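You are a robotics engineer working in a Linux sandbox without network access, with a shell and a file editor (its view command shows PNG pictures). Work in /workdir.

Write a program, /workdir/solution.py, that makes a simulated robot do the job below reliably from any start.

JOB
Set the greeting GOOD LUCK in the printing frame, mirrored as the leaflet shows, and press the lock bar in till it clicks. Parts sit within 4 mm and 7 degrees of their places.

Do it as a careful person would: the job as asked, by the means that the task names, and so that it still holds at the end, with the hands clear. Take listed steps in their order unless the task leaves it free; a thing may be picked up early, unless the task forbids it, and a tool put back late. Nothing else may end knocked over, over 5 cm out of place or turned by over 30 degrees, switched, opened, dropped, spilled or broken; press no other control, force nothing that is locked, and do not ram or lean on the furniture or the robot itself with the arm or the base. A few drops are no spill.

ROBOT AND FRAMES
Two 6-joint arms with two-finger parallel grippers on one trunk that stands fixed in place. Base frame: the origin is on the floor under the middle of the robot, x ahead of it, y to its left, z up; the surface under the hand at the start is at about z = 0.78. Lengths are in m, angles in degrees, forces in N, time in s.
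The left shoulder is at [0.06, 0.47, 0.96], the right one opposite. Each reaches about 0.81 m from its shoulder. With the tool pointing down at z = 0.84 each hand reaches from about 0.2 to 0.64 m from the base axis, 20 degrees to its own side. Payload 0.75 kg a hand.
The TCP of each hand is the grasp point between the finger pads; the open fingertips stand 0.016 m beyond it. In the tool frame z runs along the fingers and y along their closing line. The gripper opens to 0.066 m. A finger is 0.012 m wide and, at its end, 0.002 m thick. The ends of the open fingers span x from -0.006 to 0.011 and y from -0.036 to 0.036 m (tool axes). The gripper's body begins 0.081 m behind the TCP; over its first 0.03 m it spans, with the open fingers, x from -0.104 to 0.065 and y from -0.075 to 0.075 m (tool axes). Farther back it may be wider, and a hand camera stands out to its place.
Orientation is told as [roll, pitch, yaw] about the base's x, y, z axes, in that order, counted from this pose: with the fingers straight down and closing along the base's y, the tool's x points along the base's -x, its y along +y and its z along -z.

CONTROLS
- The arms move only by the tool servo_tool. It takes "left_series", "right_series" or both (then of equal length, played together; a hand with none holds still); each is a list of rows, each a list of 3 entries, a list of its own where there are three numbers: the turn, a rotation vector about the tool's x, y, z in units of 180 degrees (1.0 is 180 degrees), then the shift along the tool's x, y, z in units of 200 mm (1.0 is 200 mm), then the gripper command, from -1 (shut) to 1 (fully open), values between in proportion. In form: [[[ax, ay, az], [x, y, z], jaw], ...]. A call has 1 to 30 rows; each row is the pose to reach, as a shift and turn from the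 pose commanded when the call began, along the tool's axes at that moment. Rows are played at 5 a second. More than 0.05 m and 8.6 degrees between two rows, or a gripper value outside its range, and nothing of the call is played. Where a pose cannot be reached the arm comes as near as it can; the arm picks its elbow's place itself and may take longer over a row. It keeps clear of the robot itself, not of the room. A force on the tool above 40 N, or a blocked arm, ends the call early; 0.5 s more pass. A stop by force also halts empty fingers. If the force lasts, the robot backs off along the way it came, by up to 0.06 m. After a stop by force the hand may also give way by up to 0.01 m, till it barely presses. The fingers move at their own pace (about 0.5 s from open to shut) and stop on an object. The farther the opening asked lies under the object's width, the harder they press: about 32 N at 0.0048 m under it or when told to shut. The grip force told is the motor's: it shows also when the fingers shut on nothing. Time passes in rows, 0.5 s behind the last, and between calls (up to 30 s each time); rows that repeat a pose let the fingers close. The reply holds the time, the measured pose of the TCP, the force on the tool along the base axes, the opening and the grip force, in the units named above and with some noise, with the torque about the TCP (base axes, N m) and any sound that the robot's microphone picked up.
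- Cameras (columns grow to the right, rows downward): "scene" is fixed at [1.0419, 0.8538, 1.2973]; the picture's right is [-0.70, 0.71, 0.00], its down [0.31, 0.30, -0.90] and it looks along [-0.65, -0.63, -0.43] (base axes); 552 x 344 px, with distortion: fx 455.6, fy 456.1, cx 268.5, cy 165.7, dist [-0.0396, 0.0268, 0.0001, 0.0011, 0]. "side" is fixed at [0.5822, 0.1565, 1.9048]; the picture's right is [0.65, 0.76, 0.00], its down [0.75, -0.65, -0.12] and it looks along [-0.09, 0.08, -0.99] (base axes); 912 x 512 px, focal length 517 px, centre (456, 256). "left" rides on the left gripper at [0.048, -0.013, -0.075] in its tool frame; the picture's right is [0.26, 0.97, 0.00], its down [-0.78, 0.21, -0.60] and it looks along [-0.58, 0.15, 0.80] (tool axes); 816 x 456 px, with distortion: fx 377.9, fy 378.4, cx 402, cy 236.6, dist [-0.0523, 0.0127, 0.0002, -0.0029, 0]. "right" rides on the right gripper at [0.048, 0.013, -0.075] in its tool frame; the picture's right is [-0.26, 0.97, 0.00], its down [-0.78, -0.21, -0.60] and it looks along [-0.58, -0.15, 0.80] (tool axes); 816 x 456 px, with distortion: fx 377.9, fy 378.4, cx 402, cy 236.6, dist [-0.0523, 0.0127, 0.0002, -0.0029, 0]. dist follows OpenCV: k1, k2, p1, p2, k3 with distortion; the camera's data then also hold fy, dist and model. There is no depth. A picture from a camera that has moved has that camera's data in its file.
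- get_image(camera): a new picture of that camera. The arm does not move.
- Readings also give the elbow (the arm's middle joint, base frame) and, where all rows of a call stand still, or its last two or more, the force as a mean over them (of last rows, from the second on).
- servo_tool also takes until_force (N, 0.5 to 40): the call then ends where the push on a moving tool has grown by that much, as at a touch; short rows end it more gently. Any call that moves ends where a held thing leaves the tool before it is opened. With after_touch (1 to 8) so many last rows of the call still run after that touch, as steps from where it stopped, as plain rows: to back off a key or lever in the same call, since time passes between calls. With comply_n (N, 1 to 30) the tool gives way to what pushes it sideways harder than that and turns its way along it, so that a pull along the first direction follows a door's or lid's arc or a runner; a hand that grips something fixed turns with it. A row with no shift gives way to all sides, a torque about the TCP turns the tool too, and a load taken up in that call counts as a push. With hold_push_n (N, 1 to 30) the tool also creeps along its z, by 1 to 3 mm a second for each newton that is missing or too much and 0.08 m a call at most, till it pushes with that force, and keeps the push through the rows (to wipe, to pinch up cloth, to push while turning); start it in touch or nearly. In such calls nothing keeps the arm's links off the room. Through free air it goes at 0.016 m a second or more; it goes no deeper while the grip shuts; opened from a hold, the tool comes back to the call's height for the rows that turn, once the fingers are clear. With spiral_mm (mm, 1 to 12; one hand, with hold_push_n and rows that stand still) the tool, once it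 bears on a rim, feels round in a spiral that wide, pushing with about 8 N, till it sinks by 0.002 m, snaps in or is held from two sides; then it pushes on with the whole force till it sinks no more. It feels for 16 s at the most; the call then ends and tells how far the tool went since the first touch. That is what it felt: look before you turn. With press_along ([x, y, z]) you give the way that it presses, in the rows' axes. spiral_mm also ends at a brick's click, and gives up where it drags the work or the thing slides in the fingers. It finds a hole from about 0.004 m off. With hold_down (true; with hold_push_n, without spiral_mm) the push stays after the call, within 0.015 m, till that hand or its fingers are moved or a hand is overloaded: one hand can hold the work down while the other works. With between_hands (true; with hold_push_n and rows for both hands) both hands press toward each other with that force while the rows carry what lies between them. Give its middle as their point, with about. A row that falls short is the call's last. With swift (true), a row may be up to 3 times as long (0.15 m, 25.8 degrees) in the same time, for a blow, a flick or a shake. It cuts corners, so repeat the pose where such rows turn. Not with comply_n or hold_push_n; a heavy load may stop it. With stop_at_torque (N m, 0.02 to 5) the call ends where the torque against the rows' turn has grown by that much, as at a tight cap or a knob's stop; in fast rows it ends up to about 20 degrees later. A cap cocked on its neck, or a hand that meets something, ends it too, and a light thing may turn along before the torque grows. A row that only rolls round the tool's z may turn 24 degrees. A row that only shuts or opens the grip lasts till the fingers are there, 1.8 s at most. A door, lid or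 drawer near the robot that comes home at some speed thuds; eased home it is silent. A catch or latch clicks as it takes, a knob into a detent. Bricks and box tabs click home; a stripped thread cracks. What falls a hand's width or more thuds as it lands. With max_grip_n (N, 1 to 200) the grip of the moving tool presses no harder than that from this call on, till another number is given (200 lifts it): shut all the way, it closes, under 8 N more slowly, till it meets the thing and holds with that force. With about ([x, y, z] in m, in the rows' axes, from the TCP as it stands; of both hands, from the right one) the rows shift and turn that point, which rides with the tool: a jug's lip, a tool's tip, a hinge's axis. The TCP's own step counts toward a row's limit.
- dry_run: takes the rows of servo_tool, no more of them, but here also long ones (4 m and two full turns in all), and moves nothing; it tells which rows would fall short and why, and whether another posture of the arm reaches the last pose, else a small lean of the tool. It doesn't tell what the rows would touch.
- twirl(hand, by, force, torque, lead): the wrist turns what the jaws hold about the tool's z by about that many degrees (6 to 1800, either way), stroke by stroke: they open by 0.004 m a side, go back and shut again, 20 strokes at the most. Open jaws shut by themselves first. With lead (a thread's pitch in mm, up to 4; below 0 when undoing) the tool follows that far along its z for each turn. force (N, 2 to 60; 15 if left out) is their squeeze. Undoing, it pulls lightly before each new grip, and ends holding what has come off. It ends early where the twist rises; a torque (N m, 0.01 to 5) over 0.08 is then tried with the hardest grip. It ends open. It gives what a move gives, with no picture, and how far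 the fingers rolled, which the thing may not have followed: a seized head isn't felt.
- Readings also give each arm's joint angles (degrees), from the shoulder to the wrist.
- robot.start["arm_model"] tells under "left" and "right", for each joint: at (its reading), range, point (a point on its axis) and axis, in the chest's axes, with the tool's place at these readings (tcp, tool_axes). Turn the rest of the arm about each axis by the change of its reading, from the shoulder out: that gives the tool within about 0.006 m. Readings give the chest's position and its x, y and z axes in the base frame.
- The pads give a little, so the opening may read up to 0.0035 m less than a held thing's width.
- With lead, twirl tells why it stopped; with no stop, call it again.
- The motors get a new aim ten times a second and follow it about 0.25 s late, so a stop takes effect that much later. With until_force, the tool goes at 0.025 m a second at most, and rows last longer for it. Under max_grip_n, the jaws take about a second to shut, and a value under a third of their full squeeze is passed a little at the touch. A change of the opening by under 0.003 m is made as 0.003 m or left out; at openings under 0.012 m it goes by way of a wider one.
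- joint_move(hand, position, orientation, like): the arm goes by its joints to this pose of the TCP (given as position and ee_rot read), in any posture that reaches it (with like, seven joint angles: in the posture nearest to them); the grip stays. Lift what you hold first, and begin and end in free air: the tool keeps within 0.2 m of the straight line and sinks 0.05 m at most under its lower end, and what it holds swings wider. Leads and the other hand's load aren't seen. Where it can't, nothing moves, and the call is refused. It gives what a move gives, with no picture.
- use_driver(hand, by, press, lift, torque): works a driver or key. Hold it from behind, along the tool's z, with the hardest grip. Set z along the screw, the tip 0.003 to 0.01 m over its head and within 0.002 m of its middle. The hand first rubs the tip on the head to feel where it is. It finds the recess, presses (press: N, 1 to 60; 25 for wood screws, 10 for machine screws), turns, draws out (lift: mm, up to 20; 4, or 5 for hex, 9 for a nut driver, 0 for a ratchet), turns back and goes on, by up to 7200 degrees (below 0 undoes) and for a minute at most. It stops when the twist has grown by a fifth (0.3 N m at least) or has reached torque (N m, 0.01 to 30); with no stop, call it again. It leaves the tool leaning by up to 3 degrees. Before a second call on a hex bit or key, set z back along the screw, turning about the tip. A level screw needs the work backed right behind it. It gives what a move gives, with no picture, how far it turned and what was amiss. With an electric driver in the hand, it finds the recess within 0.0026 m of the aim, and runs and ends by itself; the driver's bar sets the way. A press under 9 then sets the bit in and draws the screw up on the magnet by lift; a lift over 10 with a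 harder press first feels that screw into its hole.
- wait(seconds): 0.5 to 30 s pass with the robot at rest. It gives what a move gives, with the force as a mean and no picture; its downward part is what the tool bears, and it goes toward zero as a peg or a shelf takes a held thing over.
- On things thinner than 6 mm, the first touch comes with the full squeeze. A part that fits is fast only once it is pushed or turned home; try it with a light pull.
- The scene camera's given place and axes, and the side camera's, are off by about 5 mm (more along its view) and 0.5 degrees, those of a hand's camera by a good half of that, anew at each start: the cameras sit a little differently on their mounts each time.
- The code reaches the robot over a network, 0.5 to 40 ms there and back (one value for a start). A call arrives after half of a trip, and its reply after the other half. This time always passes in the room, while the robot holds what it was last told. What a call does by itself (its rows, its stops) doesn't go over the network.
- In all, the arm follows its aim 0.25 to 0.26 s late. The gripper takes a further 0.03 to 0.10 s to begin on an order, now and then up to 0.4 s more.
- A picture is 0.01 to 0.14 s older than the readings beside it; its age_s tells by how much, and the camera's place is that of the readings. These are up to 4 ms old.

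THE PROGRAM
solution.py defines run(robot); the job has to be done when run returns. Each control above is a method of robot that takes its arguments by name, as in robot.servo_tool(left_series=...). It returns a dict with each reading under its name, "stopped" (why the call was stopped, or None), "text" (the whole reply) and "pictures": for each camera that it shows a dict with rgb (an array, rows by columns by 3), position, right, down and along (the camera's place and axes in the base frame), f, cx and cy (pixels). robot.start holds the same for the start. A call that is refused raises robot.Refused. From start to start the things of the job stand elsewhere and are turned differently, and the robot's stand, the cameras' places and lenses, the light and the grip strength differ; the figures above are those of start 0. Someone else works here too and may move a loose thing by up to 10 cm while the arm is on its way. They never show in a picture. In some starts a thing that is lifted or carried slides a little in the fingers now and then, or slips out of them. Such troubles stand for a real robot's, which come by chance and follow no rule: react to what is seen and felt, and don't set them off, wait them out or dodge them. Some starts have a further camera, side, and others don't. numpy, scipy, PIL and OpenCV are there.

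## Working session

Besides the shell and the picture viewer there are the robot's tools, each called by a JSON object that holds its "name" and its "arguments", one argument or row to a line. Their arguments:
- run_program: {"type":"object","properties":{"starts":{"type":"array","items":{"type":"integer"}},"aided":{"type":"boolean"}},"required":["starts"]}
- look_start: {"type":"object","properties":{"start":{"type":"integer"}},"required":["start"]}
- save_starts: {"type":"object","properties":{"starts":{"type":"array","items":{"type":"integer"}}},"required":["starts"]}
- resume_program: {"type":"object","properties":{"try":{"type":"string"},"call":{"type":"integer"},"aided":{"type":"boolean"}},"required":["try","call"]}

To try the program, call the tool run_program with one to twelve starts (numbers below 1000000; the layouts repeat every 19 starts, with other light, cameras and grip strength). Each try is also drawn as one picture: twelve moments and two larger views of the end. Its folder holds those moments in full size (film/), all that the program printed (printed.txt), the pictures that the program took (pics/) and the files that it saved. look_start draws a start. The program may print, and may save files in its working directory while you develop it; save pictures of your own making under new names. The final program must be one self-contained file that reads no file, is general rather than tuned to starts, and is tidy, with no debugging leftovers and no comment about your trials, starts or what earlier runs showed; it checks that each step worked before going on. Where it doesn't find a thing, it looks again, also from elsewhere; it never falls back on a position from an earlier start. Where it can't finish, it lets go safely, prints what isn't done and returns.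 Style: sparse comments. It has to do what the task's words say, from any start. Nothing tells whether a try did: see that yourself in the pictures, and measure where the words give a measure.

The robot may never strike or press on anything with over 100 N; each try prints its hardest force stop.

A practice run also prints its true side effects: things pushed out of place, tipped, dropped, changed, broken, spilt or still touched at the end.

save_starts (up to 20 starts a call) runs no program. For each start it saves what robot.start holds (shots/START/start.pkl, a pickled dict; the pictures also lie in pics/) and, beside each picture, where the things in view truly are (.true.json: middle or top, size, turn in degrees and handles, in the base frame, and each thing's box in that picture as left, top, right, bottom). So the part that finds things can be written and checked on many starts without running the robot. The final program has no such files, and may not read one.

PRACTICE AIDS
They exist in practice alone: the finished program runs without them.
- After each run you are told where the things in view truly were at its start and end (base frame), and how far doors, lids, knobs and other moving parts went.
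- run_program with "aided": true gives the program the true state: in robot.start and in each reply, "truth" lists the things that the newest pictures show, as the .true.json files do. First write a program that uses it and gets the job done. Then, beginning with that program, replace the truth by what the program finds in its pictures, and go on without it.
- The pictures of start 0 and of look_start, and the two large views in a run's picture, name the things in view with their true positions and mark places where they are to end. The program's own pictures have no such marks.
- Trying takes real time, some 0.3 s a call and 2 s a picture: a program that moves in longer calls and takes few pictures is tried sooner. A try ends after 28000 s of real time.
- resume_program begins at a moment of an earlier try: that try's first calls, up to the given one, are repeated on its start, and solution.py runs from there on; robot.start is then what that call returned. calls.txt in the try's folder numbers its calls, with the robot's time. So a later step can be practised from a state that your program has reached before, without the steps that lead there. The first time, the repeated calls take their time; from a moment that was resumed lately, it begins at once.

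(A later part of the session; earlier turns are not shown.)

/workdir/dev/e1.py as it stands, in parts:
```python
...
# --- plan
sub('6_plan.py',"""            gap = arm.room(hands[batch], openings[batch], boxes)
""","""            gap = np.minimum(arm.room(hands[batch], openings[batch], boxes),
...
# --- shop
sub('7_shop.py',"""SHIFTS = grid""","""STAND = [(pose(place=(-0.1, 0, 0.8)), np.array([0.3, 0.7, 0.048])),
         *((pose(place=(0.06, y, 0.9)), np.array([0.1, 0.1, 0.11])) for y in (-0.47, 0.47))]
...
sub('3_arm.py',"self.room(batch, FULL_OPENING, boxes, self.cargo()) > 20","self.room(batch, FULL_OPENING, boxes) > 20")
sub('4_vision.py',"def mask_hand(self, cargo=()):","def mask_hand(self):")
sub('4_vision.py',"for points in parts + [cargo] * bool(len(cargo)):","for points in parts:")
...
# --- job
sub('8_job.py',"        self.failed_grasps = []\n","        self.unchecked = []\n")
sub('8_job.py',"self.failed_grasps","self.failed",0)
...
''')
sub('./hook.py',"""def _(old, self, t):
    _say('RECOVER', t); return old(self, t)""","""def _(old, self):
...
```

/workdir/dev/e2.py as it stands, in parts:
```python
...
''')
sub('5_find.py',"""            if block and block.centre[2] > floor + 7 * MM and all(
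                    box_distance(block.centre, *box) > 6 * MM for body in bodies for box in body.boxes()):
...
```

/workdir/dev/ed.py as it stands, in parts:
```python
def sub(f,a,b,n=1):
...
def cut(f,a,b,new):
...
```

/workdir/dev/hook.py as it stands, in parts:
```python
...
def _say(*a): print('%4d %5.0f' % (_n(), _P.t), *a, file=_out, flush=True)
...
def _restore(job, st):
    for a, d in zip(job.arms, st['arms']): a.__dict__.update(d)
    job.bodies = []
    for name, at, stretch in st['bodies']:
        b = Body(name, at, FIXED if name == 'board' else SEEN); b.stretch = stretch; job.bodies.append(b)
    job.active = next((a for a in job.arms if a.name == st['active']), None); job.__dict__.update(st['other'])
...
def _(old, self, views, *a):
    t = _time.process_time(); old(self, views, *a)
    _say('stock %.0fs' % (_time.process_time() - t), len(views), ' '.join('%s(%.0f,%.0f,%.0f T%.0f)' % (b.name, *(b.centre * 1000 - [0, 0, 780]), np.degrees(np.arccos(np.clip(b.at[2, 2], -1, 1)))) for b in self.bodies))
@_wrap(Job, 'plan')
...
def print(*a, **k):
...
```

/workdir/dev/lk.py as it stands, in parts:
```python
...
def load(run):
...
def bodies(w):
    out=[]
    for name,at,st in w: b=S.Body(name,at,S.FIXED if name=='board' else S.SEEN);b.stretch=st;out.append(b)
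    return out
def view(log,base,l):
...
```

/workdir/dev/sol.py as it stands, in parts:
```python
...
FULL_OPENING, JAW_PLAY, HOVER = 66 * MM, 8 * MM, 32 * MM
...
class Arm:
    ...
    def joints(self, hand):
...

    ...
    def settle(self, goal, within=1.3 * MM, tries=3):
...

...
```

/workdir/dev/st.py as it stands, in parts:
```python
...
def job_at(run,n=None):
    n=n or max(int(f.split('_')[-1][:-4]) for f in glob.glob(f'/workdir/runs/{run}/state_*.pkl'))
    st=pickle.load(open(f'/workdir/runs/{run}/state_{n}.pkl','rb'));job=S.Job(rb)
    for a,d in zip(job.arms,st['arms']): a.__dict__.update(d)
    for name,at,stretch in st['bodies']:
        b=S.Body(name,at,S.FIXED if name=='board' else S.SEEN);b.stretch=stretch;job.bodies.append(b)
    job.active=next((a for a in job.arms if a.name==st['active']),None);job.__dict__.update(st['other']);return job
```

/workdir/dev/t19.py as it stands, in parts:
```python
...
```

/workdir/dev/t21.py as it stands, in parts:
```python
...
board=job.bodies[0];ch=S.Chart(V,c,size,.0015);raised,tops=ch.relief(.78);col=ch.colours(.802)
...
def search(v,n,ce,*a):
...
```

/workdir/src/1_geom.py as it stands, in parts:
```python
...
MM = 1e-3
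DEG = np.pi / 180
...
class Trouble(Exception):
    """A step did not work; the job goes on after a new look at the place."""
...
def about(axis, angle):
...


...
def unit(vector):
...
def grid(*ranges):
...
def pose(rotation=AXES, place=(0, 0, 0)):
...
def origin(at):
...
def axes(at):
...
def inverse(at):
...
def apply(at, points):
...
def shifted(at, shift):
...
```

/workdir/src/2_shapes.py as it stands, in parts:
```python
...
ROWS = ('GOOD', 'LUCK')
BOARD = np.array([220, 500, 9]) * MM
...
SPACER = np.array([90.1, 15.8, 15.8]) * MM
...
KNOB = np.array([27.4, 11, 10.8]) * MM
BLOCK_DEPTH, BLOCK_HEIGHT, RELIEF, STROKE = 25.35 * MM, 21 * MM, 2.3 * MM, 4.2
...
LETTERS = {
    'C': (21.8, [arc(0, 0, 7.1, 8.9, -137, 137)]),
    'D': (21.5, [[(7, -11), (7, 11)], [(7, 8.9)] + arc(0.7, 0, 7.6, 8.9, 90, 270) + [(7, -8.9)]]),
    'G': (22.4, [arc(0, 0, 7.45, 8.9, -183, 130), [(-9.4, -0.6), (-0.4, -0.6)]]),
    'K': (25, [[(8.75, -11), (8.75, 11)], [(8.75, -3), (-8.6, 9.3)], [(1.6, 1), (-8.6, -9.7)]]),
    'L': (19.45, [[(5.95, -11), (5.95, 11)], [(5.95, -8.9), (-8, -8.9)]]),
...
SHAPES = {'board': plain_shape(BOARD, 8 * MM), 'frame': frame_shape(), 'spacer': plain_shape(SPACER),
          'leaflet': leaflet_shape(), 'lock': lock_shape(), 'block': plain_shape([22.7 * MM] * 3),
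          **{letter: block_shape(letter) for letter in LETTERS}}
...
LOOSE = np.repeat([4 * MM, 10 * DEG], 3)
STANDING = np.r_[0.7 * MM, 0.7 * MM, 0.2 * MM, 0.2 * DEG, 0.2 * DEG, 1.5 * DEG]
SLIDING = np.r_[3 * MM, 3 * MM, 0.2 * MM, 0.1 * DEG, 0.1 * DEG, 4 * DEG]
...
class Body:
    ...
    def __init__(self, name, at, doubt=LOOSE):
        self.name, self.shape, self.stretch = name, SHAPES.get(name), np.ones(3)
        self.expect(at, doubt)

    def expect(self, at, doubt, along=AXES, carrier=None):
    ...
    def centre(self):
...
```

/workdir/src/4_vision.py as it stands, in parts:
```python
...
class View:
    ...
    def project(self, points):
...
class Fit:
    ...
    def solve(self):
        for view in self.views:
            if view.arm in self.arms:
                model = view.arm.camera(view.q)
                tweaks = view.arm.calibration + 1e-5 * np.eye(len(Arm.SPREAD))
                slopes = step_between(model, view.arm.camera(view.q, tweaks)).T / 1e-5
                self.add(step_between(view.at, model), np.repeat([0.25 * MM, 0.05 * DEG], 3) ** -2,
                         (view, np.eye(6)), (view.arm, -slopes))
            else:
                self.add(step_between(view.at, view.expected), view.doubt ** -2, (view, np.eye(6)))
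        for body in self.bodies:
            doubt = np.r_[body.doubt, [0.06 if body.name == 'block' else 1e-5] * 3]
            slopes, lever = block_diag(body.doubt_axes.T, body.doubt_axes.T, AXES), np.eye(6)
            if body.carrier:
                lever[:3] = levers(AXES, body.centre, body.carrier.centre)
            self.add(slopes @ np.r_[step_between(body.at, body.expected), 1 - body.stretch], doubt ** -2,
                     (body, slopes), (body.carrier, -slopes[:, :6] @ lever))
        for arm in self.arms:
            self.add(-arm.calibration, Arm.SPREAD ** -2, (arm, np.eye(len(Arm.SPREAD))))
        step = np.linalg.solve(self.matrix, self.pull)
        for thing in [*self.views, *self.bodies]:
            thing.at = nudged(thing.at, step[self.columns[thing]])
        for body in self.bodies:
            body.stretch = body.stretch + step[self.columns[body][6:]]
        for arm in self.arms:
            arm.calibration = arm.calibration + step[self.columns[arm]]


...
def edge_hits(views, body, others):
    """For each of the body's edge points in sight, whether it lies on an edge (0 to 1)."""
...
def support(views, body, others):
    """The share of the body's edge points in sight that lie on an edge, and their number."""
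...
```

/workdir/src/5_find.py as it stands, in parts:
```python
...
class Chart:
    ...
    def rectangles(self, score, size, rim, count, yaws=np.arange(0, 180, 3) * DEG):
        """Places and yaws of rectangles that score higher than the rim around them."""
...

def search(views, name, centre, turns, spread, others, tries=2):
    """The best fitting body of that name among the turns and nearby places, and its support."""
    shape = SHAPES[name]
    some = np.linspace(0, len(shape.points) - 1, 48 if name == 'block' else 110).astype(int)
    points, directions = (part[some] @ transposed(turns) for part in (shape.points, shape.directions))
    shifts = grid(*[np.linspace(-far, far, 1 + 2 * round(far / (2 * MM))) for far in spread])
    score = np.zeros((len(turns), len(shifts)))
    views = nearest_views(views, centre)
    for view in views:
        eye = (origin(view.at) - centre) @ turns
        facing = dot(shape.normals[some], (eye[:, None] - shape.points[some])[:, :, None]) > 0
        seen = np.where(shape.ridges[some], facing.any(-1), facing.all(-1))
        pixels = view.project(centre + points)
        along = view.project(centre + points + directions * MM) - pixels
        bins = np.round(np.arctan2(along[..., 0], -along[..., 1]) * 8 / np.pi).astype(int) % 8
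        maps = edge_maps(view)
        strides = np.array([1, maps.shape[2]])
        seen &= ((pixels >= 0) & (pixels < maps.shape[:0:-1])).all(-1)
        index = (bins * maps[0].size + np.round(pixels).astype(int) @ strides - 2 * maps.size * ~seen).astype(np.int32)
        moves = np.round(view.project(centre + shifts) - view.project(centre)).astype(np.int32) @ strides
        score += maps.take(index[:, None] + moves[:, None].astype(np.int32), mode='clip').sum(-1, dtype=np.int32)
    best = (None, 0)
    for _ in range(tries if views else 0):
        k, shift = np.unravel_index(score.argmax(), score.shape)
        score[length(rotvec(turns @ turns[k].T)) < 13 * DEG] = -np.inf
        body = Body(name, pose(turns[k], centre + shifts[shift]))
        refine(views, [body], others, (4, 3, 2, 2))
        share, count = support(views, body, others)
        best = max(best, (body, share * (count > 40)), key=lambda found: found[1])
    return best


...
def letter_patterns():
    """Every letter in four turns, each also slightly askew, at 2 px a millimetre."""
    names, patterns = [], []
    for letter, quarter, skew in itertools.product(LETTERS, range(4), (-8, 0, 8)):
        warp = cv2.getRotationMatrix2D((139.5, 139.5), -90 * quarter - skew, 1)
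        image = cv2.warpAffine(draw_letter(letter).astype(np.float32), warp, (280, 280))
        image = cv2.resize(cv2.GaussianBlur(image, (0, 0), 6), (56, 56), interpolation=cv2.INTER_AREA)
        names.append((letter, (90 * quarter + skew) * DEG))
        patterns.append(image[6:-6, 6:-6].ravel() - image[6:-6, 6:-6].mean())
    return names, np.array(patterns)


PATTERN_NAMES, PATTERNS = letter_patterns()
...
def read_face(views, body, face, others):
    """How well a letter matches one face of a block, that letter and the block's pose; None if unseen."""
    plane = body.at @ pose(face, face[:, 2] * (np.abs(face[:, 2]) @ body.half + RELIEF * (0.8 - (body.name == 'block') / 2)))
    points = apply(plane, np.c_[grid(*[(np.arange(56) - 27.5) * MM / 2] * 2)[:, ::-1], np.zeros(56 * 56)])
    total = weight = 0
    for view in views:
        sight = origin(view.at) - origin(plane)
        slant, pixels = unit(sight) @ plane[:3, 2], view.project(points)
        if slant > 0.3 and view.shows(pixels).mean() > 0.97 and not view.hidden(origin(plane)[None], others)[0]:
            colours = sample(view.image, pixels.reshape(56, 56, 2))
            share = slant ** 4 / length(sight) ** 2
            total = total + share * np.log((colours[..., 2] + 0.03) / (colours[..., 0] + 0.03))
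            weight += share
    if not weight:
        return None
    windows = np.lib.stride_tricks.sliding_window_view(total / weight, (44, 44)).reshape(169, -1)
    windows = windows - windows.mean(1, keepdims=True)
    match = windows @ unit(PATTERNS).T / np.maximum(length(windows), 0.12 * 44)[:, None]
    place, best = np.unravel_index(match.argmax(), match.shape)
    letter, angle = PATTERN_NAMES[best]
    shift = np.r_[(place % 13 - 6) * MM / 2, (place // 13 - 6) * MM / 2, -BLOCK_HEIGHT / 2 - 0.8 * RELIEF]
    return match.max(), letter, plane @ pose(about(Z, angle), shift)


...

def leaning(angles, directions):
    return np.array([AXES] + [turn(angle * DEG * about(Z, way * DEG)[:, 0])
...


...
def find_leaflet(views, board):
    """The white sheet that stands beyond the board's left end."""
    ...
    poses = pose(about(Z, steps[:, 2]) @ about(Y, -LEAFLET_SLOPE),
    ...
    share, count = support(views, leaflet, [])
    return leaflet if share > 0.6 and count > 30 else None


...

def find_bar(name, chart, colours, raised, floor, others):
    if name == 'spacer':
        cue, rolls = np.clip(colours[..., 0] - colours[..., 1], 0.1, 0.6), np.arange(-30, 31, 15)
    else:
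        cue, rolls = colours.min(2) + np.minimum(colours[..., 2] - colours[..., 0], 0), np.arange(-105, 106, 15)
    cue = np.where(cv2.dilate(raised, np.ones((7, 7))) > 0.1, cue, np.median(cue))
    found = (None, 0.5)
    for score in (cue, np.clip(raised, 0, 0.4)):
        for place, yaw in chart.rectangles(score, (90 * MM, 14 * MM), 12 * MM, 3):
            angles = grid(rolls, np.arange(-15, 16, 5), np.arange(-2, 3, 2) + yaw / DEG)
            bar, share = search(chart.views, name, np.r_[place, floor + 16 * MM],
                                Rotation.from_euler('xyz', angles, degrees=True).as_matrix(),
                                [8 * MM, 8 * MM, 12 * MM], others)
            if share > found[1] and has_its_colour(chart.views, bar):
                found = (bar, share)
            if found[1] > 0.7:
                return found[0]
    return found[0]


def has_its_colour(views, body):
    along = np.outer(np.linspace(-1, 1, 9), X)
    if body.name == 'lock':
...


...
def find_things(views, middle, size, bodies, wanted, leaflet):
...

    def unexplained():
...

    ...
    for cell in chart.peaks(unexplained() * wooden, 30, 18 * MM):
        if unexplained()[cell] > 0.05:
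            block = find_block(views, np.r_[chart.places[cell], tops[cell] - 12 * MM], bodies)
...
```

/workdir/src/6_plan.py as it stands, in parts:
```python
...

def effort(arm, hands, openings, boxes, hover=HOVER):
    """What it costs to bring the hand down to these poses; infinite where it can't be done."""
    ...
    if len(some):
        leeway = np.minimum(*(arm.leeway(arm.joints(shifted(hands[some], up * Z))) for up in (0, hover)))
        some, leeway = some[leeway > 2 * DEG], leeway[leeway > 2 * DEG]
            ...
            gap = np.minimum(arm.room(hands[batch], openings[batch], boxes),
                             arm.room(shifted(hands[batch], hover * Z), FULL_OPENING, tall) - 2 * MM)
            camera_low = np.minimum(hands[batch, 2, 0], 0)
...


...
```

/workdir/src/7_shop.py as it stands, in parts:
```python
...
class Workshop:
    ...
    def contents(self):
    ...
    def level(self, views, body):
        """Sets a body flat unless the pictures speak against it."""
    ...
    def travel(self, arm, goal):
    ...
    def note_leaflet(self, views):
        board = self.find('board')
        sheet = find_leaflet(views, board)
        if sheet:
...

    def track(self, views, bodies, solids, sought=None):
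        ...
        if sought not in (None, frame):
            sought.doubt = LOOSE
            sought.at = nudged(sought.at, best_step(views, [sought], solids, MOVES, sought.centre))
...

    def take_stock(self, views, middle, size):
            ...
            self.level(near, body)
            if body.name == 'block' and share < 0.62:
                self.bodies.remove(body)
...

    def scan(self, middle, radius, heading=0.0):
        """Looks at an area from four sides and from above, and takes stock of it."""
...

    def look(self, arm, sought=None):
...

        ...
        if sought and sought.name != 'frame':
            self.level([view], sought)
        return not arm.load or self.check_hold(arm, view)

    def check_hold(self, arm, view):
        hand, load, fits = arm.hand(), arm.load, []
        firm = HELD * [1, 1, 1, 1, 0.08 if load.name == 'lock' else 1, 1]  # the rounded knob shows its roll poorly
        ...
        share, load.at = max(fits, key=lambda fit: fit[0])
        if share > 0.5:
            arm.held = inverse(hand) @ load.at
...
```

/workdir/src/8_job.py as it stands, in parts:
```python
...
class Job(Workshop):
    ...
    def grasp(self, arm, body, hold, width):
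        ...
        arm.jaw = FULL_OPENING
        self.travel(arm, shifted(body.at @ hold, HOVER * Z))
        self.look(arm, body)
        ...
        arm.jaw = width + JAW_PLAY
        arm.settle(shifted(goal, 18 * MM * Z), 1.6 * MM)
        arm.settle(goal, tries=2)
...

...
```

```bash
cd /workdir/dev; export OMP_NUM_THREADS=1; cat > e3.py <<'EOF'
from ed import *
f='5_find.py'
sub(f,'''def search(views, name, centre, turns, spread, others, tries=2):
    """The best fitting body of that name among the turns and nearby places, and its support."""''','''def search(views, name, centre, turns, spread, others, pivot=0 * Z):
    """The best fitting body of that name among the turns, with its pivot near the centre; and its support."""''')
sub(f,"for part in (shape.points, shape.directions))","for part in (shape.points - pivot, shape.directions))")
sub(f,"eye = (origin(view.at) - centre) @ turns\n","eye = (origin(view.at) - centre) @ turns + pivot\n")
sub(f,"""        score += maps.take(index[:, None] + moves[:, None].astype(np.int32), mode='clip').sum(-1, dtype=np.int32)
""","""        for k, spots in enumerate(index):
            score[k] += maps.take(spots[:, None] + moves, mode='clip').sum(0, dtype=np.int32)
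""")
sub(f,"index = (bins * maps[0].size + np.round(pixels).astype(int) @ strides - 2 * maps.size * ~seen).astype(np.int32)","index = bins * maps[0].size + np.round(pixels).astype(int) @ strides - 2 * maps.size * ~seen")
sub(f,"view.project(centre)).astype(np.int32) @ strides","view.project(centre)).astype(int) @ strides")
sub(f,"range(tries if views else 0)","range(2 if views else 0)")
sub(f,"pose(turns[k], centre + shifts[shift]))","pose(turns[k], centre + shifts[shift] - turns[k] @ pivot))")
cut(f,"def find_bar(","def has_its_colour",'''def find_bar(name, chart, colours, raised, floor, others):
    """The spacer by its brown wood, the lock by its brass knob."""
    red, green, blue = np.moveaxis(colours, 2, 0)
    if name == 'spacer':
        brown = np.where(cv2.dilate(raised, np.ones((7, 7))) > 0.1, np.clip(red - green, 0.1, 0.6), 0.1)
        spots = [spot for cue in (brown, np.clip(raised, 0, 0.4)) for spot in chart.rectangles(cue, SPACER, 12 * MM, 3)]
        angles, pivot = grid(range(-30, 31, 15), range(-15, 16, 5), range(-2, 3, 2)), 0 * Z
    else:
        spots = chart.rectangles(np.clip(green - blue, 0.35, 1), KNOB, 6 * MM, 3)
        angles, pivot = grid(range(-120, 121, 15), range(-12, 13, 6), np.arange(-7.5, 8, 2.5)), KNOB[2] * Z
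    found = (None, 0.5)
    for place, yaw in spots:
        turns = about(Z, yaw) @ Rotation.from_euler('xyz', angles, degrees=True).as_matrix()
        bar, share = search(chart.views, name, np.r_[place, floor + 18 * MM], turns, [8 * MM, 8 * MM, 12 * MM], others, pivot)
        if share > found[1] and has_its_colour(chart.views, bar):
            found = (bar, share)
        if found[1] > 0.7:
            break
    return found[0]


''')
sub(f,"""        patterns.append(image[6:-6, 6:-6].ravel() - image[6:-6, 6:-6].mean())
""","""        patterns.append(image)
""")
sub(f,"    total = weight = 0\n","    total = weight = parallax = 0\n")
sub(f,"""            weight += share
""","""            parallax = parallax + share * unit(sight) @ axes(plane) / slant
            weight += share
""")
sub(f,"""    windows = np.lib.stride""","""    walls = np.round(np.outer(np.linspace(-0.2, 0.8, 9), parallax[1::-1] / weight) * RELIEF / (MM / 2)).astype(int)
    patterns = np.max([np.roll(PATTERNS, wall, (1, 2)) for wall in np.unique(walls, axis=0)], 0)
    patterns = patterns[:, 6:-6, 6:-6].reshape(len(patterns), -1)
    windows = np.lib.stride""")
sub(f,"match = windows @ unit(PATTERNS).T /","match = windows @ unit(patterns - patterns.mean(1, keepdims=True)).T /")
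sub(f,"def leaning(",'''def misread(view, body, others):
    """Whether a close view clearly shows another letter on a block, or its letter turned."""
    match, letter, at = read_face([view], body, AXES, [other for other in others if other is not body]) or (0, '', None)
    return match > 0.88 and (letter != body.name or (at[:3, 1] @ body.at[:3, 1]) ** (1 + (letter == 'O')) < 0.7)


def leaning(''')
sub(f,"if unexplained()[cell] > 0.05:","if unexplained()[cell] > 0.18:")
# bodies
sub('2_shapes.py',"""        self.name, self.shape, self.stretch = name, SHAPES.get(name), np.ones(3)
""","""        self.name, self.shape, self.stretch = name, SHAPES.get(name), np.ones(3)
        self.elastic = name == 'block'
""")
sub('2_shapes.py',"STANDING =","SOUGHT = np.r_[4 * MM, 4 * MM, MM, 3 * DEG, 3 * DEG, 10 * DEG]\nSTANDING =")
sub('4_vision.py',"[0.06 if body.name == 'block' else 1e-5] * 3]","[0.06 if body.elastic else 1e-5] * 3]")
sub('4_vision.py',"body.expected), 1 - body.stretch], doubt","body.expected), (1 - body.stretch) * body.elastic], doubt")
f='7_shop.py'
sub(f,"sought.doubt = LOOSE","sought.doubt = SOUGHT")
cut(f,"            if body.name == 'block' and share < 0.62:","    def scan(","""            body.elastic = False
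            afloat = apply(body.at, body.hull)[:, 2].min() > board.centre[2] + BOARD[2] and body not in self.contents()
            twins = [other for other in self.bodies if other.name == body.name != 'block']
            if body.name == 'block' and (share < 0.66 or afloat):
                self.bodies.remove(body)
            elif len(twins) > max(1, ''.join(ROWS).count(body.name)):
                twin = min(twins, key=lambda twin: (twin.at[2, 2] > 0.7) + np.mean([*edge_hits(views, twin, self.bodies), 0]))
                twin.name, twin.shape, twin.stretch = 'block', SHAPES['block'], twin.half / SHAPES['block'].half

""")
sub(f,"""            self.level([view], sought)
""","""            self.level([view], sought)
            if sought.name in LETTERS and misread(view, sought, self.bodies):
                self.bodies.remove(sought)
                raise Trouble(f'the {sought.name} was misread', sought.centre)
""")
cut(f,"        if share > 0.5:",None,"""        seen = share > (0.62 if load.name in LETTERS else 0.5)
        if seen:
            arm.held = inverse(hand) @ load.at
        return seen
""")
sub(f,"sheet = find_leaflet(views, board)","sheet = find_leaflet(views[:8], board) or find_leaflet(views, board)")
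sub('5_find.py',"share > 0.6 and count > 30","share > 0.55 and count > 30")
# approach along the pads
sub('6_plan.py',"def effort(arm, hands, openings, boxes, hover=HOVER):",'''def above(hands, height):
    """Where hands come from to reach these poses without sweeping their pads sideways."""
    closing = hands[..., :3, 1]
    return shifted(hands, height * unit(Z - closing * closing[..., 2:]))


def effort(arm, hands, openings, boxes):''')
sub('6_plan.py',"arm.joints(shifted(hands[some], up * Z))) for up in (0, hover)))","arm.joints(above(hands[some], up))) for up in (0, HOVER)))")
sub('6_plan.py',"shifted(hands[batch], hover * Z)","above(hands[batch], HOVER)")
sub('8_job.py',"self.travel(arm, shifted(body.at @ hold, HOVER * Z))","self.travel(arm, above(body.at @ hold, HOVER))")
sub('8_job.py',"arm.settle(shifted(goal, 18 * MM * Z), 1.6 * MM)","arm.settle(above(goal, 18 * MM), 1.6 * MM)")
sub('./hook.py',"t = _time.process_time(); old(self, views, *a)\n    _say('stock %.0fs' % (_time.process_time() - t), len(views),","t = _time.process_time(); old(self, views, *a)\n    _say('stock %.0fs' % (_time.process_time() - t), len(views), '@%.0f,%.0f,%.0f' % (*a[0][:2] * 1000, a[1][0] * 500),")
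sub('./hook.py',"b.stretch = stretch; job","b.stretch = stretch; b.elastic = False; job")
sub('./st.py',"b.stretch=stretch;","b.stretch=stretch;b.elastic=False;")
sub('./lk.py',"b.stretch=st;","b.stretch=st;b.elastic=False;")
EOF
python3 e3.py && cd .. && ./build.sh && cd dev && cat > t23.py <<'EOF'
import lk,sol as S,numpy as np,sys
for run in sys.argv[1:]:
    log,notes,looks,base=lk.load(run);out=[]
    for n,l in looks.items():
        if l['sought'] and not l['load']:
            B=lk.bodies(l['after']);b=B[l['sought']]
            if b.name in S.LETTERS:
                v=lk.view(log,base,l);r=S.read_face([v],b,S.AXES,[x for x in B if x is not b])
                if r is None: out.append(f'{n}:{b.name}-');continue
                ok=r[1]==b.name and (r[2][:3,1]@b.at[:3,1])**(1+(b.name=='O'))>.7
                out.append('%.0f'%(r[0]*100) if ok and r[0]>.88 else f"{n}:{b.name}{r[1]}{'' if ok else '!'}{r[0]:.2f}")
    print(run,*out,flush=True)
EOF
(python3 t23.py 017_start38 017_start39 017_start46 017_start48 017_start52 016_start21 016_start35 > o4.txt 2>&1 &); python3 t21.py 017_start54;  python3 t19.py 017_start46 172 150 161 414 -164 0.12 .02; cat o4.txt
```

```text
2122 solution.py
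{'name': 'lock', 'centre': [0.533, -0.168, 0.791], 'size': [0.09, 0.018, 0.022], 'yaw': -99.0, 'tilt': 0, 'foot_top_z': [0.78, 0.802]}
[ 532. -169.  798.] [ 533. -168.  786.] 0.83 True
cand [ 407. -171.  803.] ('block', array([ 414., -164.,  802.])) [0.98, 0.96] 2.2s
cand [419. -78. 793.] ('block', array([414., -72., 796.])) [0.48, 0.49] 1.1s
cand [ 485. -198.  796.] ('C', array([ 472., -208.,  800.])) [0.5] 0.5s
cand [ 533. -144.  793.] None [0.43, 0.4] 0.4s
cand [401. -54. 798.] None [0.31, 0.33] 0.5s
cand [ 412. -217.  798.] ('L', array([ 427., -207.,  790.])) [0.45] 0.5s
cand [ 533. -283.  793.] None [0.33, 0.32] 0.4s
cand [ 533. -232.  793.] None [0.31, 0.24] 0.4s
cand [ 479. -129.  793.] None [0.37, 0.55] 0.7s
cand [ 409. -199.  791.] None [0.27, 0.46] 1.3s
cand [ 475. -226.  798.] None [0.36, 0.35] 0.8s
cand [ 349. -261.  793.] None [0.42, 0.41] 0.9s
cand [ 347. -283.  793.] ('block', array([ 338., -293.,  794.])) [0.48, 0.36] 0.9s
cand [ 533. -265.  793.] None [0.29, 0.31] 0.5s
cand [ 491. -276.  801.] None [0.17, 0.27] 0.6s
cand [ 445. -196.  788.] None [0.35, 0.45] 0.7s
cand [ 533. -214.  793.] None [0.45, 0.3] 0.6s
cand [ 349. -241.  791.] ('block', array([ 340., -241.,  794.])) [0.53, 0.47] 0.7s
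cand [ 443. -216.  798.] ('L', array([ 430., -209.,  791.])) [0.48, 0.48] 1.3s
cand [ 532. -123.  791.] None [0.0, 0.0] 0.3s
5 17.84693431854248
board(392,-103,5 T0) frame(479,-86,14 T0) spacer(335,-274,17 T0) lock(296,-218,18 T90) Q(333,51,19 T0) T(397,50,19 T0) U(426,-207,20 T0) D(376,-4,20 T0) C(472,-208,20 T0) P(459,-317,20 T0) L(416,-56,20 T0) K(347,-369,15 T24) G(499,-127,25 T0) O(505,-105,25 T0) block(551,-76,20 T0) block(555,-51,16 T16) block(543,-101,14 T7) block(414,-164,21 T0)
017_start38 96 96 97 97 96 97 160:D- 93 176:DU!0.03 91 97 88 255:LL0.88 98 98 97 97 97 98
017_start39 91 78:GG0.87 96 96 96 97 97 97 156:DC!0.62 170:DD0.77 93 92 223:L- 235:L- 237:L- 249:LU!0.77 252:LL0.87 89 97 98 95 96 98 98
017_start46 95 94 96 97 96 97 97 149:OT!0.48 174:OO0.86 95 96 98 94 96 254:LL0.85 268:LL0.85 97 97 91 90 97 98
017_start48 98 98 93 94 96 95 93 93 181:O- 193:O- 196:O- 209:OO!0.72 96 96 228:D- 241:D- 243:D- 94 258:DD0.87 88 306:LL0.85 90 97 96 95 96 360:K- 372:K- 374:K- 90 96 96
017_start52 97 94 97 97 96 97 93 97 171:LL0.87 89 187:LL0.88 89 97 98 97 98 280:C- 94 95 98 97 98
016_start21 95 96 96 97 96 98 90 89 401:LL0.87 90 89 431:LL0.87 96 97 97 97 97 98 96 97 97 98 97 98
016_start35 95 91 96 95 94 91 96 97 99 96 91 90 211:LL0.86 225:LL0.87 91
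```

```bash
cd /workdir; ls; wc -l src/*; cat build.sh; ls dev runs | head -120
```

```text
__pycache__
build.sh
dev
dump.py
dump2.py
pics
runs
shots
solution.py
src
start0
   120 src/1_geom.py
   195 src/2_shapes.py
   284 src/3_arm.py
   304 src/4_vision.py
   339 src/5_find.py
   117 src/6_plan.py
   227 src/7_shop.py
   413 src/8_job.py
  1999 total
#!/bin/bash
# usage: build.sh [final | extra files]
cd /workdir
cat src/[0-9]*.py > dev/sol.py
if [ "$1" = final ]; then cp dev/sol.py solution.py; else cat dev/sol.py "$@" dev/hook.py > solution.py; fi
python3 -m py_compile solution.py && wc -l solution.py
dev:
006_start4_left_err.pkl
006_start4_lin.pkl
006_start4_poses.pkl
006_start4_right_err.pkl
006_start4_sqrt.pkl
006_start4_srgb.pkl
006_start9_left_err.pkl
006_start9_lin.pkl
006_start9_poses.pkl
006_start9_right_err.pkl
006_start9_sqrt.pkl
006_start9_srgb.pkl
7_job_old.txt
an1.py
an2.py
an3.py
an4.py
an5.py
an6.py
an7.py
an8.py
an9.py
arm0.py
cache_008_start1.pkl
cache_008_start5.pkl
cache_009_start0.pkl
cache_009_start10.pkl
cache_009_start11.pkl
cache_009_start12.pkl
cache_009_start2.pkl
cache_009_start3.pkl
cache_009_start4.pkl
cache_009_start6.pkl
cache_009_start8.pkl
cache_009_start9.pkl
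data.py
e1.py
e2.py
e3.py
ed.py
exp1.py
exp2.py
exp3.py
exp4.py
fake.py
fit1.py
fit2.py
fr1.py
fr2.py
fr3.py
fr4.py
fr5.py
fr6.py
fr7.py
fr8.py
gl1.py
glyphs.pkl
hand1.py
hand2.py
hand3.py
hook.py
kin.py
leaf.py
lf1.py
lf2.py
lk.py
o1.txt
o2.txt
o4.txt
o9.txt
rec.py
scans.py
show.py
sol.py
st.py
surv.py
t1.py
t10.py
t11.py
t12.py
t13.py
t14.py
t15.py
t16.py
t17.py
t18.py
t19.py
t2.py
t20.py
t21.py
t22.py
t23.py
t3.py
t4.py
t5.py
t6.py
t7.py
t8.py
t9.py
tr.sh
vis0.py
world_0.pkl
world_1.pkl
world_10.pkl
world_11.pkl
world_12.pkl
world_2.pkl
world_3.pkl
world_4.pkl
world_5.pkl
world_6.pkl
world_8.pkl
world_9.pkl

runs:
002_start4
003_start4
004_start5
005_start4
```

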